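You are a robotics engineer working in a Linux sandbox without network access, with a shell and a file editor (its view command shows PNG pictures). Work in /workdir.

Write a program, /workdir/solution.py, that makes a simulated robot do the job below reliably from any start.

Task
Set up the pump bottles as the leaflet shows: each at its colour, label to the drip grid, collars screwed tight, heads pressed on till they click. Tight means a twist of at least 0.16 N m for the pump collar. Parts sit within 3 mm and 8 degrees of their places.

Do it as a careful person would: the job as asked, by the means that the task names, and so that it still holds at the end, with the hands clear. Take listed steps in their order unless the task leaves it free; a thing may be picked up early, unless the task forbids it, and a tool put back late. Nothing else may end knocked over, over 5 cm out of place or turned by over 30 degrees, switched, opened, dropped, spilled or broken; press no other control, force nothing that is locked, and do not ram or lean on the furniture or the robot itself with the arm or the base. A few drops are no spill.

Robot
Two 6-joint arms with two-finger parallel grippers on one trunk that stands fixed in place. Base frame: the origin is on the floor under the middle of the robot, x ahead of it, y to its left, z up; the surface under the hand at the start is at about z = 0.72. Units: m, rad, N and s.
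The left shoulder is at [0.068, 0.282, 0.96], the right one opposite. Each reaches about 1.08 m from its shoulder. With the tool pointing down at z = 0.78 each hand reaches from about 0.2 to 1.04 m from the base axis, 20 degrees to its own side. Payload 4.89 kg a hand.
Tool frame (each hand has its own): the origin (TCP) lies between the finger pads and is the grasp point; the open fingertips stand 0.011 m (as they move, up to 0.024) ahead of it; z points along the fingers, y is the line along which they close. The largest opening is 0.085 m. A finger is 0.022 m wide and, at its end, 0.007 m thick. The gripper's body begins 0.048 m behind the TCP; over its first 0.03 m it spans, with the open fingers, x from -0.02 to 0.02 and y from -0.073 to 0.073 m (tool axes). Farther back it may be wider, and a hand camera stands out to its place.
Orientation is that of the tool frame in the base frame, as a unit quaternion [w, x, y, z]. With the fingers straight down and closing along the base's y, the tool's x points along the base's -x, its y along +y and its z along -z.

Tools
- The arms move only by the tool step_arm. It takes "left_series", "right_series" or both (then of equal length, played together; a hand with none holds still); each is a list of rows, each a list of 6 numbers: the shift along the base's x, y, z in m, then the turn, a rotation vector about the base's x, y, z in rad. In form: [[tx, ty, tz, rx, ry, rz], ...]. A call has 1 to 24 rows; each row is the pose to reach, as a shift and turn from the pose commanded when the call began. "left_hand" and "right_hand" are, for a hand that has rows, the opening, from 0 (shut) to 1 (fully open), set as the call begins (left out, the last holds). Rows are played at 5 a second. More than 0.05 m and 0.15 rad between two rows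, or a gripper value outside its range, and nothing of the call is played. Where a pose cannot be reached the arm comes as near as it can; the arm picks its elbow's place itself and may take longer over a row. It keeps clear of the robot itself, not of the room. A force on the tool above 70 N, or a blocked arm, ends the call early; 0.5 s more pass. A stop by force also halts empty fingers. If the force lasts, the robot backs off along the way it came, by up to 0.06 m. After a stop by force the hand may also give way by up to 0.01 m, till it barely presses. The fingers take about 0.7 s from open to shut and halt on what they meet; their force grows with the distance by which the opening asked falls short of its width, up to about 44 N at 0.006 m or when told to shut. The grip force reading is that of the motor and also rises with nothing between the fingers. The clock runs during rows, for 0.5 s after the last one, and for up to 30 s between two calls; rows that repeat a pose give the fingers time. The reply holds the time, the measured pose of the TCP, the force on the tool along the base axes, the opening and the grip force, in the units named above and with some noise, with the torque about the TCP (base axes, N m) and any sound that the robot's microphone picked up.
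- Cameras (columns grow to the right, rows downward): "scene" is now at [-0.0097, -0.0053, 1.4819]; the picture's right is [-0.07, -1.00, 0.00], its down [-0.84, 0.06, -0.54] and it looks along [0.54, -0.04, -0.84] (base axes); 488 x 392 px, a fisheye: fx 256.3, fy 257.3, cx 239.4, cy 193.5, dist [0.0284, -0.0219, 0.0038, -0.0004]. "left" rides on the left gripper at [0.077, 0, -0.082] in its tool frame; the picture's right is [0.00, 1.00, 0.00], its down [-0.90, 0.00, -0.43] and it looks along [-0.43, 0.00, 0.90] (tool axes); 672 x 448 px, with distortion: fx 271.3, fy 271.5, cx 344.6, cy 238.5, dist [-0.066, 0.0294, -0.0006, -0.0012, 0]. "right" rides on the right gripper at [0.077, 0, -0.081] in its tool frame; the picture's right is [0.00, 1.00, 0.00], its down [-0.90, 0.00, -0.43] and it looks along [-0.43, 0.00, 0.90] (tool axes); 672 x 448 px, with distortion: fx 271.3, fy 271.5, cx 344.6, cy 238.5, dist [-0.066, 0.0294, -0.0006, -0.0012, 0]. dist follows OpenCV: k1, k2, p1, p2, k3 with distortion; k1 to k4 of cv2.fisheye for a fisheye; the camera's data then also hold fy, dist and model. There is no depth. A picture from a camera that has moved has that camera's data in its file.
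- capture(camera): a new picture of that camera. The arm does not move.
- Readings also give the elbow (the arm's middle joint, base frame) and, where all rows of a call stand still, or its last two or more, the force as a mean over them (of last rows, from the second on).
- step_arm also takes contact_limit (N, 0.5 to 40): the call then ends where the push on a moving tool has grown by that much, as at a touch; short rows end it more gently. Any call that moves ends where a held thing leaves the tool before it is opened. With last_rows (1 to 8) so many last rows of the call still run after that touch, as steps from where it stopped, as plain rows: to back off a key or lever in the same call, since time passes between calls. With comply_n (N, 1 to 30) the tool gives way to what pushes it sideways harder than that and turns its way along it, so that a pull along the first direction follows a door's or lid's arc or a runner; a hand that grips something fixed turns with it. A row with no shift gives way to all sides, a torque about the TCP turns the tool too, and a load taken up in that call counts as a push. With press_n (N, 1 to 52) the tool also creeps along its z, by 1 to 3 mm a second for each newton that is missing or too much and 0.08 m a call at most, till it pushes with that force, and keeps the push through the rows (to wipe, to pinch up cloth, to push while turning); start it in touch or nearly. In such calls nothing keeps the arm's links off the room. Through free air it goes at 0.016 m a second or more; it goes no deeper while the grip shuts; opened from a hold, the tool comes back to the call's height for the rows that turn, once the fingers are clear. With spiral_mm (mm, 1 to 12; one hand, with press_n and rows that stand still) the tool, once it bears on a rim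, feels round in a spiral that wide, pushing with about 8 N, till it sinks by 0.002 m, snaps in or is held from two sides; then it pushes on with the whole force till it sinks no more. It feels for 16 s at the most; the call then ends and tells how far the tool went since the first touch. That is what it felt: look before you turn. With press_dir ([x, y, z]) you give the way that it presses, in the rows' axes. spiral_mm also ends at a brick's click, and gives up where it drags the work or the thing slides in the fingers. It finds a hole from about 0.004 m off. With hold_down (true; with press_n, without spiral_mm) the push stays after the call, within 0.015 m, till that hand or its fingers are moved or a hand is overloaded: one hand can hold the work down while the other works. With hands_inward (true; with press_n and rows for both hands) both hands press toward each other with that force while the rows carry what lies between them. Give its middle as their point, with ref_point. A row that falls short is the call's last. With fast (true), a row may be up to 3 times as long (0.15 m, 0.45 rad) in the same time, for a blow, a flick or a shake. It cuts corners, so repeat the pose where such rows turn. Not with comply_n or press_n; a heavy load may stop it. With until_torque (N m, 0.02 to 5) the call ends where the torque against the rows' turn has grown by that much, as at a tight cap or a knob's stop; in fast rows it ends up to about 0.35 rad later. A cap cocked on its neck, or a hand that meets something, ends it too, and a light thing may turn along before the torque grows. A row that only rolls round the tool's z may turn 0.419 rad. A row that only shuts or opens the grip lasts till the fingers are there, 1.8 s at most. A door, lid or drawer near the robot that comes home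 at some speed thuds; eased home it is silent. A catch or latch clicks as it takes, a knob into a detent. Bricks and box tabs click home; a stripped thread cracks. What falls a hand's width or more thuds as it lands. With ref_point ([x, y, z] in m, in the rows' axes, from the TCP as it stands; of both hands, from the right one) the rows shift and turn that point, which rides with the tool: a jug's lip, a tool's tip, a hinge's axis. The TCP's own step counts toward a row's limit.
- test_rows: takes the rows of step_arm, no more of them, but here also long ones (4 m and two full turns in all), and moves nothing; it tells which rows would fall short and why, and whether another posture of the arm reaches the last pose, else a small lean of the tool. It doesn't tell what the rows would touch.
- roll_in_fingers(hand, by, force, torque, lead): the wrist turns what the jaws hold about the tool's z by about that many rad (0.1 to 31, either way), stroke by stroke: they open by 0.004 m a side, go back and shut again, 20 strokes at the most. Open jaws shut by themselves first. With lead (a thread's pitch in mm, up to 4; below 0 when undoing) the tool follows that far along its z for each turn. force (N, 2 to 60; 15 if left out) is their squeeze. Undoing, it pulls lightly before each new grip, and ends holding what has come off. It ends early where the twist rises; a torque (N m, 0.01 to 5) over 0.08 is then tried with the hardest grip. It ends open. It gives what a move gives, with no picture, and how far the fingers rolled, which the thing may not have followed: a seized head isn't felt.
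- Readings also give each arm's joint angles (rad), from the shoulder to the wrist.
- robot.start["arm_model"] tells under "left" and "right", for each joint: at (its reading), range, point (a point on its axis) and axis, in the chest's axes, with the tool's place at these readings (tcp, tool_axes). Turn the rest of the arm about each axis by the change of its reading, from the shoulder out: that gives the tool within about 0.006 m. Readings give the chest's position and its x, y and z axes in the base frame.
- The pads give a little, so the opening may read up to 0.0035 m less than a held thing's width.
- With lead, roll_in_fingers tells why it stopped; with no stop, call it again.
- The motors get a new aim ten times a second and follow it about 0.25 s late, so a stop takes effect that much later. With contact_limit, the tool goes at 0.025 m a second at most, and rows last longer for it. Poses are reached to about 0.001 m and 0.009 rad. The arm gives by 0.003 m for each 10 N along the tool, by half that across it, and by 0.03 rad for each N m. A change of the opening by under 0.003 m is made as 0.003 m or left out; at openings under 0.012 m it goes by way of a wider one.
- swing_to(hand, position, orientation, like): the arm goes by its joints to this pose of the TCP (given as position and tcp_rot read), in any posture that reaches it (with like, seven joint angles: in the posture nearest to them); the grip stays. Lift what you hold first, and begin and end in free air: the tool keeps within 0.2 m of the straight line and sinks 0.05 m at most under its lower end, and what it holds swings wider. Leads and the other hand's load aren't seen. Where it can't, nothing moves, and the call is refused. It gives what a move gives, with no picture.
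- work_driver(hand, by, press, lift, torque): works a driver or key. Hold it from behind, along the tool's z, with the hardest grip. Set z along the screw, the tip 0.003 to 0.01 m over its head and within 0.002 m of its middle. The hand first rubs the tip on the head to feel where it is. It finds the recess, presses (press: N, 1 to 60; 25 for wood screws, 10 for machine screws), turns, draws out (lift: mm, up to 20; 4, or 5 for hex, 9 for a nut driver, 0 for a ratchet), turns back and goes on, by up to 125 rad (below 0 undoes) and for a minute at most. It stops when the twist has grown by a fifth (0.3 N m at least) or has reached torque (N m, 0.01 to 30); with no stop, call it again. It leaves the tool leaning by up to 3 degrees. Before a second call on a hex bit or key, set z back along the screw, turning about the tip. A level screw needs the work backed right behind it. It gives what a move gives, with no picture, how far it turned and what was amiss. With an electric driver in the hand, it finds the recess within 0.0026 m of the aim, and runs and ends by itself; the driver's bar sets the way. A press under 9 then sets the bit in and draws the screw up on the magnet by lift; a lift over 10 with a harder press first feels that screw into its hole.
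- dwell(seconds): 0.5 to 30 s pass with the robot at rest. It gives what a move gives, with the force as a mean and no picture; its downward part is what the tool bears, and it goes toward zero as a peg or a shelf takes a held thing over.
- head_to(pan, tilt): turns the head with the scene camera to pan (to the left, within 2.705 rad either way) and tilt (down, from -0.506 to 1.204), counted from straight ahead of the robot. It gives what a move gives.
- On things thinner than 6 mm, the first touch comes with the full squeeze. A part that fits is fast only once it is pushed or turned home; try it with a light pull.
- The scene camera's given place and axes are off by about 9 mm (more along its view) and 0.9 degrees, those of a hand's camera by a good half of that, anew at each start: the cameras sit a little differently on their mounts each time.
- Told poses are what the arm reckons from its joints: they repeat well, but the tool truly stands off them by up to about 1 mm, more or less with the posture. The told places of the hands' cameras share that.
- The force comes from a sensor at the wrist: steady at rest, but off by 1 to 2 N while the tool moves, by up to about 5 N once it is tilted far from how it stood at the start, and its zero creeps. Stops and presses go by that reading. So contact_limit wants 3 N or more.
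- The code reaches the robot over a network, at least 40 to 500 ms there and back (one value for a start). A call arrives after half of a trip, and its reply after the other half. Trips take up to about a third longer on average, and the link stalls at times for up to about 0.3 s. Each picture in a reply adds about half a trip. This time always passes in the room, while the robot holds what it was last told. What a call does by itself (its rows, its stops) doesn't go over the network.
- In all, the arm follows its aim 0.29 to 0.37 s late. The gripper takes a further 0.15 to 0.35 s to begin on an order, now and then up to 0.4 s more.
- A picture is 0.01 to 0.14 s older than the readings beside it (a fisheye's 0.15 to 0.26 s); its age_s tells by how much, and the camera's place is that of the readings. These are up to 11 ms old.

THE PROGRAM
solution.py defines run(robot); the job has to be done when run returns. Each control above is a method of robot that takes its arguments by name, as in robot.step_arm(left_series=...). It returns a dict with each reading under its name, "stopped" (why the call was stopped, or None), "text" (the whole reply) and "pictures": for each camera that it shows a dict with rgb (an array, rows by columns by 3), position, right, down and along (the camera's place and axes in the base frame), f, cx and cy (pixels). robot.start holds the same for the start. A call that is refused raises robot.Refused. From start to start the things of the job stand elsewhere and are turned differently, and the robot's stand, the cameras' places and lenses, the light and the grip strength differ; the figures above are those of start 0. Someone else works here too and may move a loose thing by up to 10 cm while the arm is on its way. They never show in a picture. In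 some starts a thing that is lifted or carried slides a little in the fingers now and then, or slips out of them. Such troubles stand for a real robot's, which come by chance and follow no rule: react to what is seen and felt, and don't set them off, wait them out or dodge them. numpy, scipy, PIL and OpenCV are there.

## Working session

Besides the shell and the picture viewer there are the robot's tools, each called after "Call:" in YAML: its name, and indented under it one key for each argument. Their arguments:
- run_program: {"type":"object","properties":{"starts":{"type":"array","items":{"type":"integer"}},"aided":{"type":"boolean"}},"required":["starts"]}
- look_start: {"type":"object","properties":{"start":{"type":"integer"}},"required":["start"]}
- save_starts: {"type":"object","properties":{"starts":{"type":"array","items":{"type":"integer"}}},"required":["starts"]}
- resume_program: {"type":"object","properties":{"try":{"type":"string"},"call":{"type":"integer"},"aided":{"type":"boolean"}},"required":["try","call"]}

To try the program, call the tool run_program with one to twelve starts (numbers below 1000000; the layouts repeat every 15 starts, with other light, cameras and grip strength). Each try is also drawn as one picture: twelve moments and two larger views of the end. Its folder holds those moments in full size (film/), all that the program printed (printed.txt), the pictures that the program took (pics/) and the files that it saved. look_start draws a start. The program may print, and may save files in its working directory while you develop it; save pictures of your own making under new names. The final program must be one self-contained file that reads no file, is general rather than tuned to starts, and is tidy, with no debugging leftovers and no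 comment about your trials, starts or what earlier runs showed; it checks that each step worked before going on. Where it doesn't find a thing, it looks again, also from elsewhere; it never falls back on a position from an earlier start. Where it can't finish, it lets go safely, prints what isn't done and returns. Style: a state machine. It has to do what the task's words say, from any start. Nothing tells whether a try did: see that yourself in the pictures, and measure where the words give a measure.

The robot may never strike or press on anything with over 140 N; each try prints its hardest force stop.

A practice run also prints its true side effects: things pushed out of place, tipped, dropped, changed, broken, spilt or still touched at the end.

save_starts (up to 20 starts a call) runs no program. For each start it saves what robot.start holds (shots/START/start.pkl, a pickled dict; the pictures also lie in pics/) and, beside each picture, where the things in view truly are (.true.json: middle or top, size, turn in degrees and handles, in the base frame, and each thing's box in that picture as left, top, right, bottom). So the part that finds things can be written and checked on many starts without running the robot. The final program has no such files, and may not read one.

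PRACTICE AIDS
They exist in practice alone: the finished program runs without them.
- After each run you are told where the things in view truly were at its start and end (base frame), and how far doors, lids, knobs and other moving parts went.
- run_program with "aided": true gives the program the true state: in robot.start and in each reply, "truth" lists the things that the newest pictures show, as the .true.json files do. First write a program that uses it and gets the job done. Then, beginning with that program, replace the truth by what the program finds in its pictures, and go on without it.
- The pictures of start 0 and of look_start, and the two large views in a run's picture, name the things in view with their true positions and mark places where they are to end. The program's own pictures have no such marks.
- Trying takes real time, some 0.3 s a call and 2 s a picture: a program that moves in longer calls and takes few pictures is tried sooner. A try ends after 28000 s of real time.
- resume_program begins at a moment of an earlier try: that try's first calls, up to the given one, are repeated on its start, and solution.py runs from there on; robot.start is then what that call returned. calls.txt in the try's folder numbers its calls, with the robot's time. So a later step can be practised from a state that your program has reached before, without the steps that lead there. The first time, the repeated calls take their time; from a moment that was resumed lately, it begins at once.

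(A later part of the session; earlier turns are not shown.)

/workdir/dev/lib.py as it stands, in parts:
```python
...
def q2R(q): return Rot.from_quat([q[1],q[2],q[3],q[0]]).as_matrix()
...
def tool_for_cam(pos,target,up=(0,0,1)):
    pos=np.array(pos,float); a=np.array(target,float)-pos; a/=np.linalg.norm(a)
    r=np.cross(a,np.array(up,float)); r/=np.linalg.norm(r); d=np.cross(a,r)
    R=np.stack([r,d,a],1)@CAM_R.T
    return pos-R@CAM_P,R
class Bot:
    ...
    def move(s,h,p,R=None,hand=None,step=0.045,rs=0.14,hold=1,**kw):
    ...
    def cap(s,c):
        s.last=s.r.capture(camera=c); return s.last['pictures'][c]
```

Call:
run_program:
  starts: [13]
  aided: true

```text
start 13: the program ran to its end; ended at 15 s after 13 calls; force stops 0; side effects: none; picture: runs/004_start13/film.png
truly, at the start (base frame, m): bamboo bottle stand middle [0.71, 0.115, 0.74], turned -115.0 degrees; teal bottle middle [0.975, 0.305, 0.781], turned -135.0 degrees; pump insert middle [0.568, -0.101, 0.786], turned -135.0 degrees; orange bottle middle [0.924, 0.253, 0.781], turned -135.0 degrees; pump insert middle [0.522, -0.147, 0.786], turned -135.0 degrees; purple bottle middle [1.026, 0.357, 0.781], turned -135.0 degrees; pump insert middle [0.476, -0.193, 0.786], turned -135.0 degrees; drip grid middle [0.889, 0.389, 0.731], turned -135.0 degrees; pump collar middle [0.506, -0.035, 0.732], turned -135.0 degrees; pump head middle [0.45, 0.021, 0.733], turned -135.0 degrees; pump collar middle [0.458, -0.083, 0.732], turned -135.0 degrees; pump head middle [0.402, -0.027, 0.733], turned -135.0 degrees; pump collar middle [0.41, -0.131, 0.732], turned -135.0 degrees; pump head middle [0.354, -0.075, 0.733], turned -135.0 degrees; pump bottle leaflet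 middle [0.884, -0.096, 0.853], turned -130.0 degrees; pump parts tray middle [0.462, -0.087, 0.766], turned -135.0 degrees
truly, at the end (base frame, m): bamboo bottle stand middle [0.71, 0.115, 0.74], turned -115.0 degrees; teal bottle middle [0.975, 0.305, 0.781], turned -135.0 degrees; pump insert middle [0.568, -0.101, 0.786], turned -135.0 degrees; orange bottle middle [0.924, 0.253, 0.781], turned -135.0 degrees; pump insert middle [0.522, -0.147, 0.786], turned -135.0 degrees; purple bottle middle [1.026, 0.357, 0.781], turned -135.0 degrees; pump insert middle [0.476, -0.193, 0.786], turned -135.0 degrees; drip grid middle [0.889, 0.389, 0.731], turned -135.0 degrees; pump collar middle [0.506, -0.035, 0.732], turned -135.0 degrees; pump head middle [0.45, 0.021, 0.733], turned -135.0 degrees; pump collar middle [0.458, -0.083, 0.732], turned -135.0 degrees; pump head middle [0.402, -0.027, 0.733], turned -135.0 degrees; pump collar middle [0.41, -0.131, 0.732], turned -135.0 degrees; pump head middle [0.354, -0.075, 0.733], turned -135.0 degrees; pump bottle leaflet middle [0.884, -0.096, 0.853], turned -130.0 degrees; tile sponge middle [1.068, -0.205, 0.997]
dict_keys(['stopped', 'text', 'taken', 'truth', 'pictures'])
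[0.73756019 0.02687759 1.03209107] [[-0.64240282  0.64278761  0.41731605]
 [ 0.53903997  0.76604444 -0.35016974]
 [-0.54476741  0.         -0.83859733]]
[0.88904819 0.0303048  1.01969227] [[-0.6182139   0.64278761  0.45237777]
 [ 0.51874306  0.76604444 -0.37959002]
 [-0.59053724  0.         -0.80702093]]
[ 0.76049066 -0.12290409  1.01969227] [[-0.6182139   0.64278761  0.45237777]
 [ 0.51874306  0.76604444 -0.37959002]
 [-0.59053724  0.         -0.80702093]]
[ 0.7154187  -0.08508422  0.94168274] [[-0.62515996  0.64278761  0.44272915]
 [ 0.52457149  0.76604444 -0.37149387]
 [-0.57794186  0.         -0.81608836]]
[0.84397622 0.06812467 0.94168274] [[-0.62515996  0.64278761  0.44272915]
 [ 0.52457149  0.76604444 -0.37149387]
 [-0.57794186  0.         -0.81608836]]
```

```bash
cd /workdir; ls runs/004_start13 runs/004_start13/*; cat runs/004_start13/calls.txt
```

```text
runs/004_start13/calls.txt
runs/004_start13/film.png
runs/004_start13/printed.txt
runs/004_start13/solution.py

runs/004_start13:
calls.txt
film
film.png
pics
printed.txt
solution.py

runs/004_start13/film:
00_0s.png
01_0s.png
02_4s.png
03_4s.png
04_4s.png
05_4s.png
06_10s.png
07_10s.png
08_10s.png
09_10s.png
10_15s.png
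11_15s.png

runs/004_start13/pics:
000_left.json
000_left.png
000_right.json
000_right.png
000_scene.json
000_scene.png
003_scene.json
003_scene.png
005_left.json
005_left.png
007_left.json
007_left.png
010_left.json
010_left.png
012_left.json
012_left.png
014_left.json
014_left.png
1 1.3 s head_to
2 3.7 s step_arm
3 3.8 s capture
4 6.4 s step_arm
5 6.5 s capture
6 8.4 s step_arm
7 8.5 s capture
8 10.5 s step_arm
9 10.6 s capture
10 12.2 s step_arm
11 12.3 s capture
12 14.4 s step_arm
13 14.5 s capture
```

View /workdir/runs/004_start13/film.png

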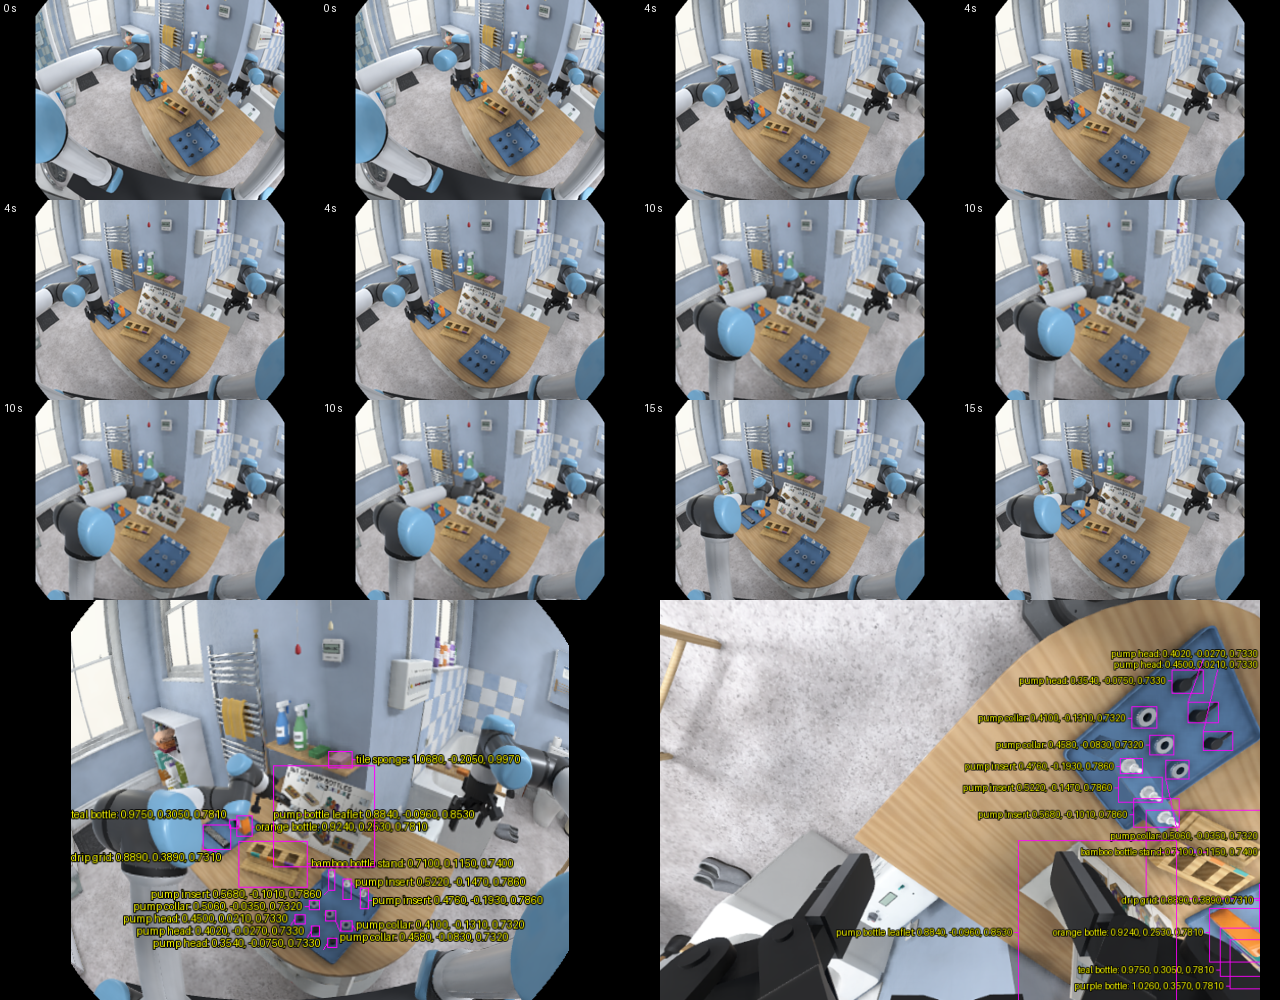

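```bash
cd /workdir; python3 -c "
from PIL import Image
for n in ['005','007','010','012','014']:
    im=Image.open(f'runs/004_start13/pics/{n}_left.png').rotate(180).resize((1344,896),Image.LANCZOS); im.save(f'dev/leaf{n}.png')
"
```

```text
(no output)
```

View /workdir/dev/leaf007.png

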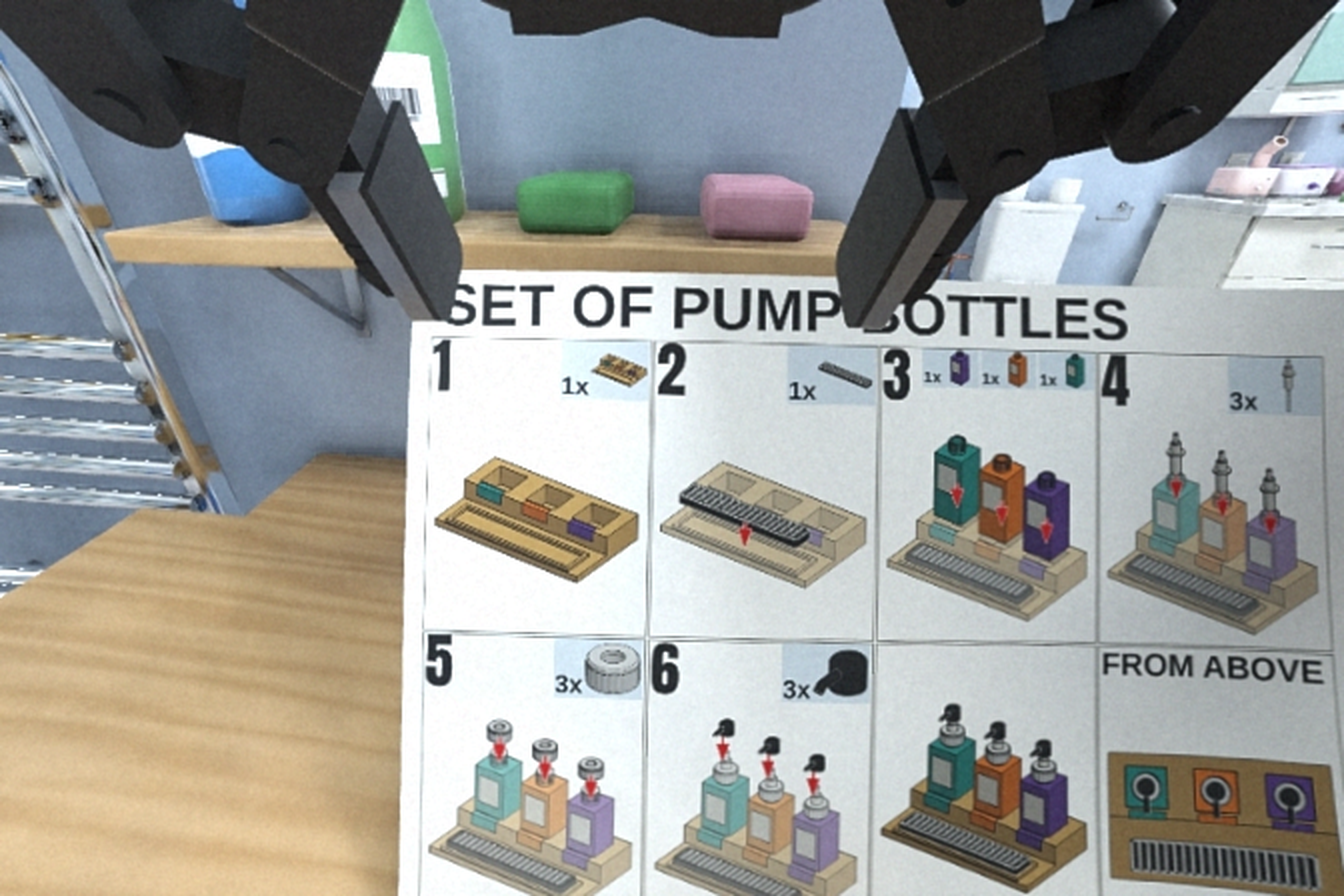

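View /workdir/dev/leaf012.png

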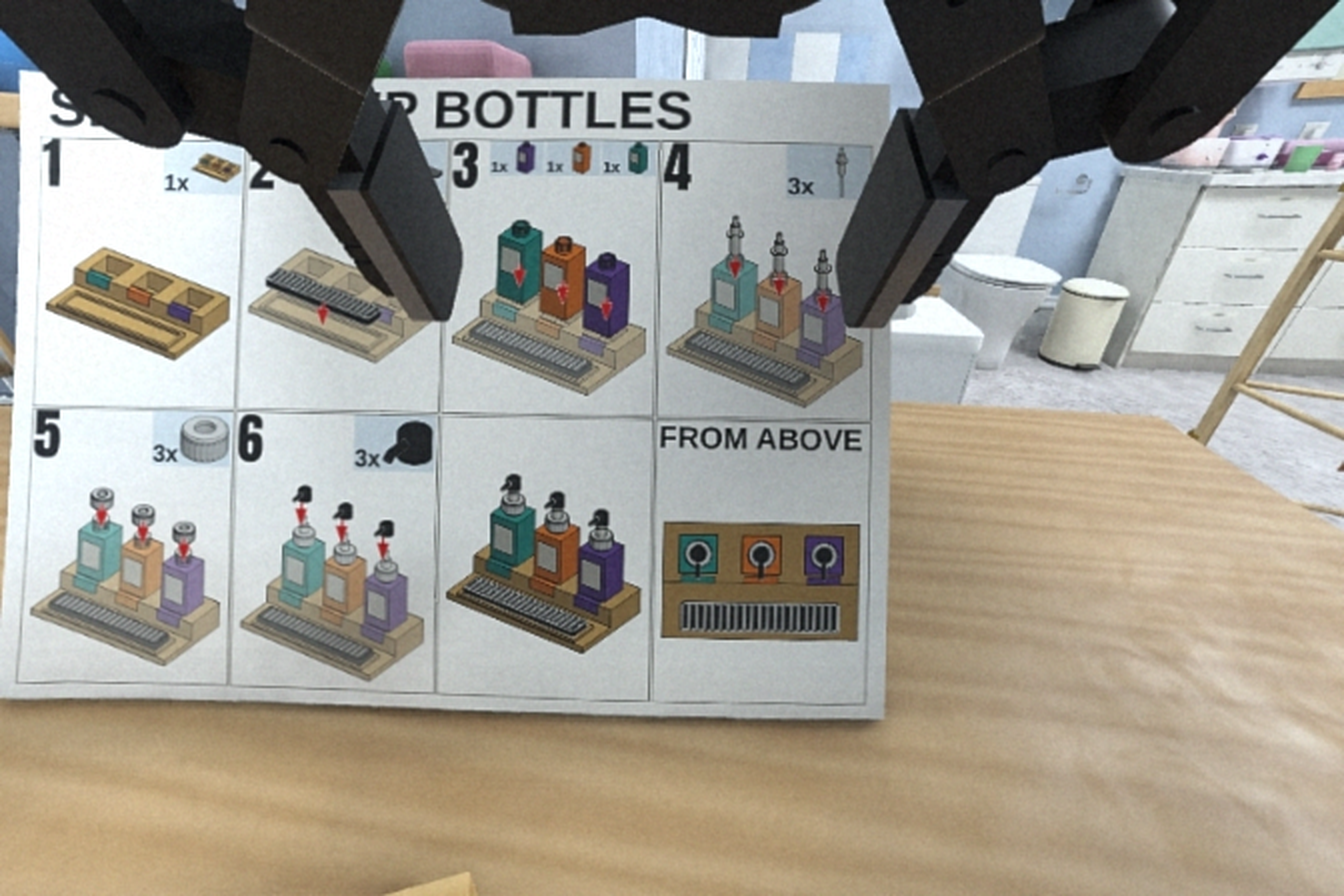

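```bash
cd /workdir; cat dev/lib.py > solution.py; cat >> solution.py <<'E'
def run(robot):
    b=Bot(robot)
    b.move('right',[0.45,-0.45,1.1])
    def fr(y): 
        y=np.radians(y); return np.array([np.cos(y),np.sin(y),0]), np.array([np.sin(y),-np.cos(y),0])
    Z=np.array([0,0,1.])
    def look(h,t,off,up):
        p,R=tool_for_cam(t+off,t,up=up)
        print(np.round(p,3))
        b.move(h,p,R); b.cap(h)
    S=np.array([0.71,0.115,0.74]); u,n=fr(-115)
    look('left',S,Z*0.22,n)
    look('left',S+u*0.07,Z*0.19,n)
    look('left',S-u*0.07,Z*0.19,n)
    look('left',S,Z*0.15+n*0.12,n)
    look('left',S+u*0.07,Z*0.07+n*0.14,-Z)
    B=np.array([0.975,0.305,0.79]); u,n=fr(-135)
    b.move('left',b.cmd['left'][0]+Z*0.1)
    look('left',B,Z*0.09+n*0.16,-Z)
    look('left',B,Z*0.18+n*0.12,-Z)
    G=np.array([0.889,0.389,0.731])
    look('left',G,Z*0.2+n*0.03,n)
    look('left',G,Z*0.1+n*0.12,-Z)
    b.move('left',[0.6,0.45,1.05],q2R([0,0,1,0]))
    I=np.array([0.522,-0.147,0.81])
    b.move('right',[0.45,-0.1,1.05])
    look('right',I,Z*0.18,n)
    look('right',I,Z*0.08+n*0.13,-Z)
    look('right',I,Z*0.02+n*0.16,-Z)
    H=np.array([0.43,-0.055,0.733])
    b.move('right',b.cmd['right'][0]+Z*0.05)
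    look('right',H,Z*0.16,n)
    look('right',H,Z*0.07+n*0.14,-Z)
E
```

```text
(no output)
```

Call:
run_program:
  starts: [13]
  aided: true

```text
start 13: the program ran to its end; ended at 43 s after 33 calls; force stops 0; side effects: none; picture: runs/005_start13/film.png
truly, at the start (base frame, m): bamboo bottle stand middle [0.71, 0.115, 0.74], turned -115.0 degrees; teal bottle middle [0.975, 0.305, 0.781], turned -135.0 degrees; pump insert middle [0.568, -0.101, 0.786], turned -135.0 degrees; orange bottle middle [0.924, 0.253, 0.781], turned -135.0 degrees; pump insert middle [0.522, -0.147, 0.786], turned -135.0 degrees; purple bottle middle [1.026, 0.357, 0.781], turned -135.0 degrees; pump insert middle [0.476, -0.193, 0.786], turned -135.0 degrees; drip grid middle [0.889, 0.389, 0.731], turned -135.0 degrees; pump collar middle [0.506, -0.035, 0.732], turned -135.0 degrees; pump head middle [0.45, 0.021, 0.733], turned -135.0 degrees; pump collar middle [0.458, -0.083, 0.732], turned -135.0 degrees; pump head middle [0.402, -0.027, 0.733], turned -135.0 degrees; pump collar middle [0.41, -0.131, 0.732], turned -135.0 degrees; pump head middle [0.354, -0.075, 0.733], turned -135.0 degrees; pump bottle leaflet middle [0.884, -0.096, 0.853], turned -130.0 degrees; pump parts tray middle [0.462, -0.087, 0.766], turned -135.0 degrees
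truly, at the end (base frame, m): bamboo bottle stand middle [0.71, 0.115, 0.74], turned -115.0 degrees; teal bottle middle [0.975, 0.305, 0.781], turned -135.0 degrees; pump insert middle [0.568, -0.101, 0.786], turned -135.0 degrees; orange bottle middle [0.924, 0.253, 0.781], turned -135.0 degrees; pump insert middle [0.522, -0.147, 0.786], turned -135.0 degrees; purple bottle middle [1.026, 0.357, 0.781], turned -135.0 degrees; pump insert middle [0.476, -0.193, 0.786], turned -135.0 degrees; drip grid middle [0.889, 0.389, 0.731], turned -135.0 degrees; pump collar middle [0.506, -0.035, 0.732], turned -135.0 degrees; pump head middle [0.45, 0.021, 0.733], turned -135.0 degrees; pump collar middle [0.458, -0.083, 0.732], turned -135.0 degrees; pump head middle [0.402, -0.027, 0.733], turned -135.0 degrees; pump collar middle [0.41, -0.131, 0.732], turned -135.0 degrees; pump head middle [0.354, -0.075, 0.733], turned -135.0 degrees; pump parts tray middle [0.462, -0.087, 0.766], turned -135.0 degrees
[0.741 0.1   0.853]
[0.712 0.037 0.823]
[0.771 0.164 0.823]
[0.686 0.126 0.828]
[0.654 0.064 0.793]
[0.94  0.34  0.858]
[0.952 0.328 0.9  ]
[0.903 0.375 0.831]
[0.878 0.4   0.789]
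[ 0.546 -0.171  0.883]
[ 0.507 -0.132  0.863]
[ 0.487 -0.112  0.851]
[ 0.454 -0.079  0.786]
[ 0.409 -0.034  0.786]
```

```bash
cd /workdir; cat > dev/mont.py <<'E'
import sys,glob
from PIL import Image, ImageDraw
def mont(files,out,cols=2,scale=1.0,crop=None):
    ims=[]
    for f in files:
        im=Image.open(f).convert('RGB')
        if crop: im=im.crop(crop)
        im=im.resize((int(im.width*scale),int(im.height*scale)),Image.LANCZOS)
        ImageDraw.Draw(im).text((3,3),'/'.join(f.split('/')[-3:]).replace('pics/',''),fill=(255,0,255)); ims.append(im)
    w=max(i.width for i in ims); h=max(i.height for i in ims)
    W=Image.new('RGB',(w*cols,h*((len(ims)+cols-1)//cols)))
    for k,i in enumerate(ims): W.paste(i,((k%cols)*w,(k//cols)*h))
    W.save(out)
if __name__=='__main__':
    out,cols,scale=sys.argv[1],int(sys.argv[2]),float(sys.argv[3]); fs=sys.argv[4:]
    crop=None
    if fs[0].startswith('crop='): crop=tuple(map(int,fs[0][5:].split(','))); fs=fs[1:]
    mont(fs,out,cols,scale,crop)
E
ls runs/005_start13/pics/*.png; F=($(ls runs/005_start13/pics/*.png | grep -v 000_)); python3 dev/mont.py dev/m1.png 2 1.4 ${F[@]:0:4}; python3 dev/mont.py dev/m2.png 2 1.4 ${F[@]:4:5};python3 dev/mont.py dev/m3.png 2 1.4 ${F[@]:9:5}
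```

```text
runs/005_start13/pics/000_left.png
runs/005_start13/pics/000_right.png
runs/005_start13/pics/000_scene.png
runs/005_start13/pics/004_left.png
runs/005_start13/pics/006_left.png
runs/005_start13/pics/008_left.png
runs/005_start13/pics/011_left.png
runs/005_start13/pics/013_left.png
runs/005_start13/pics/017_left.png
runs/005_start13/pics/019_left.png
runs/005_start13/pics/021_left.png
runs/005_start13/pics/024_left.png
runs/005_start13/pics/029_right.png
runs/005_start13/pics/032_right.png
runs/005_start13/pics/034_right.png
runs/005_start13/pics/038_right.png
runs/005_start13/pics/040_right.png
```

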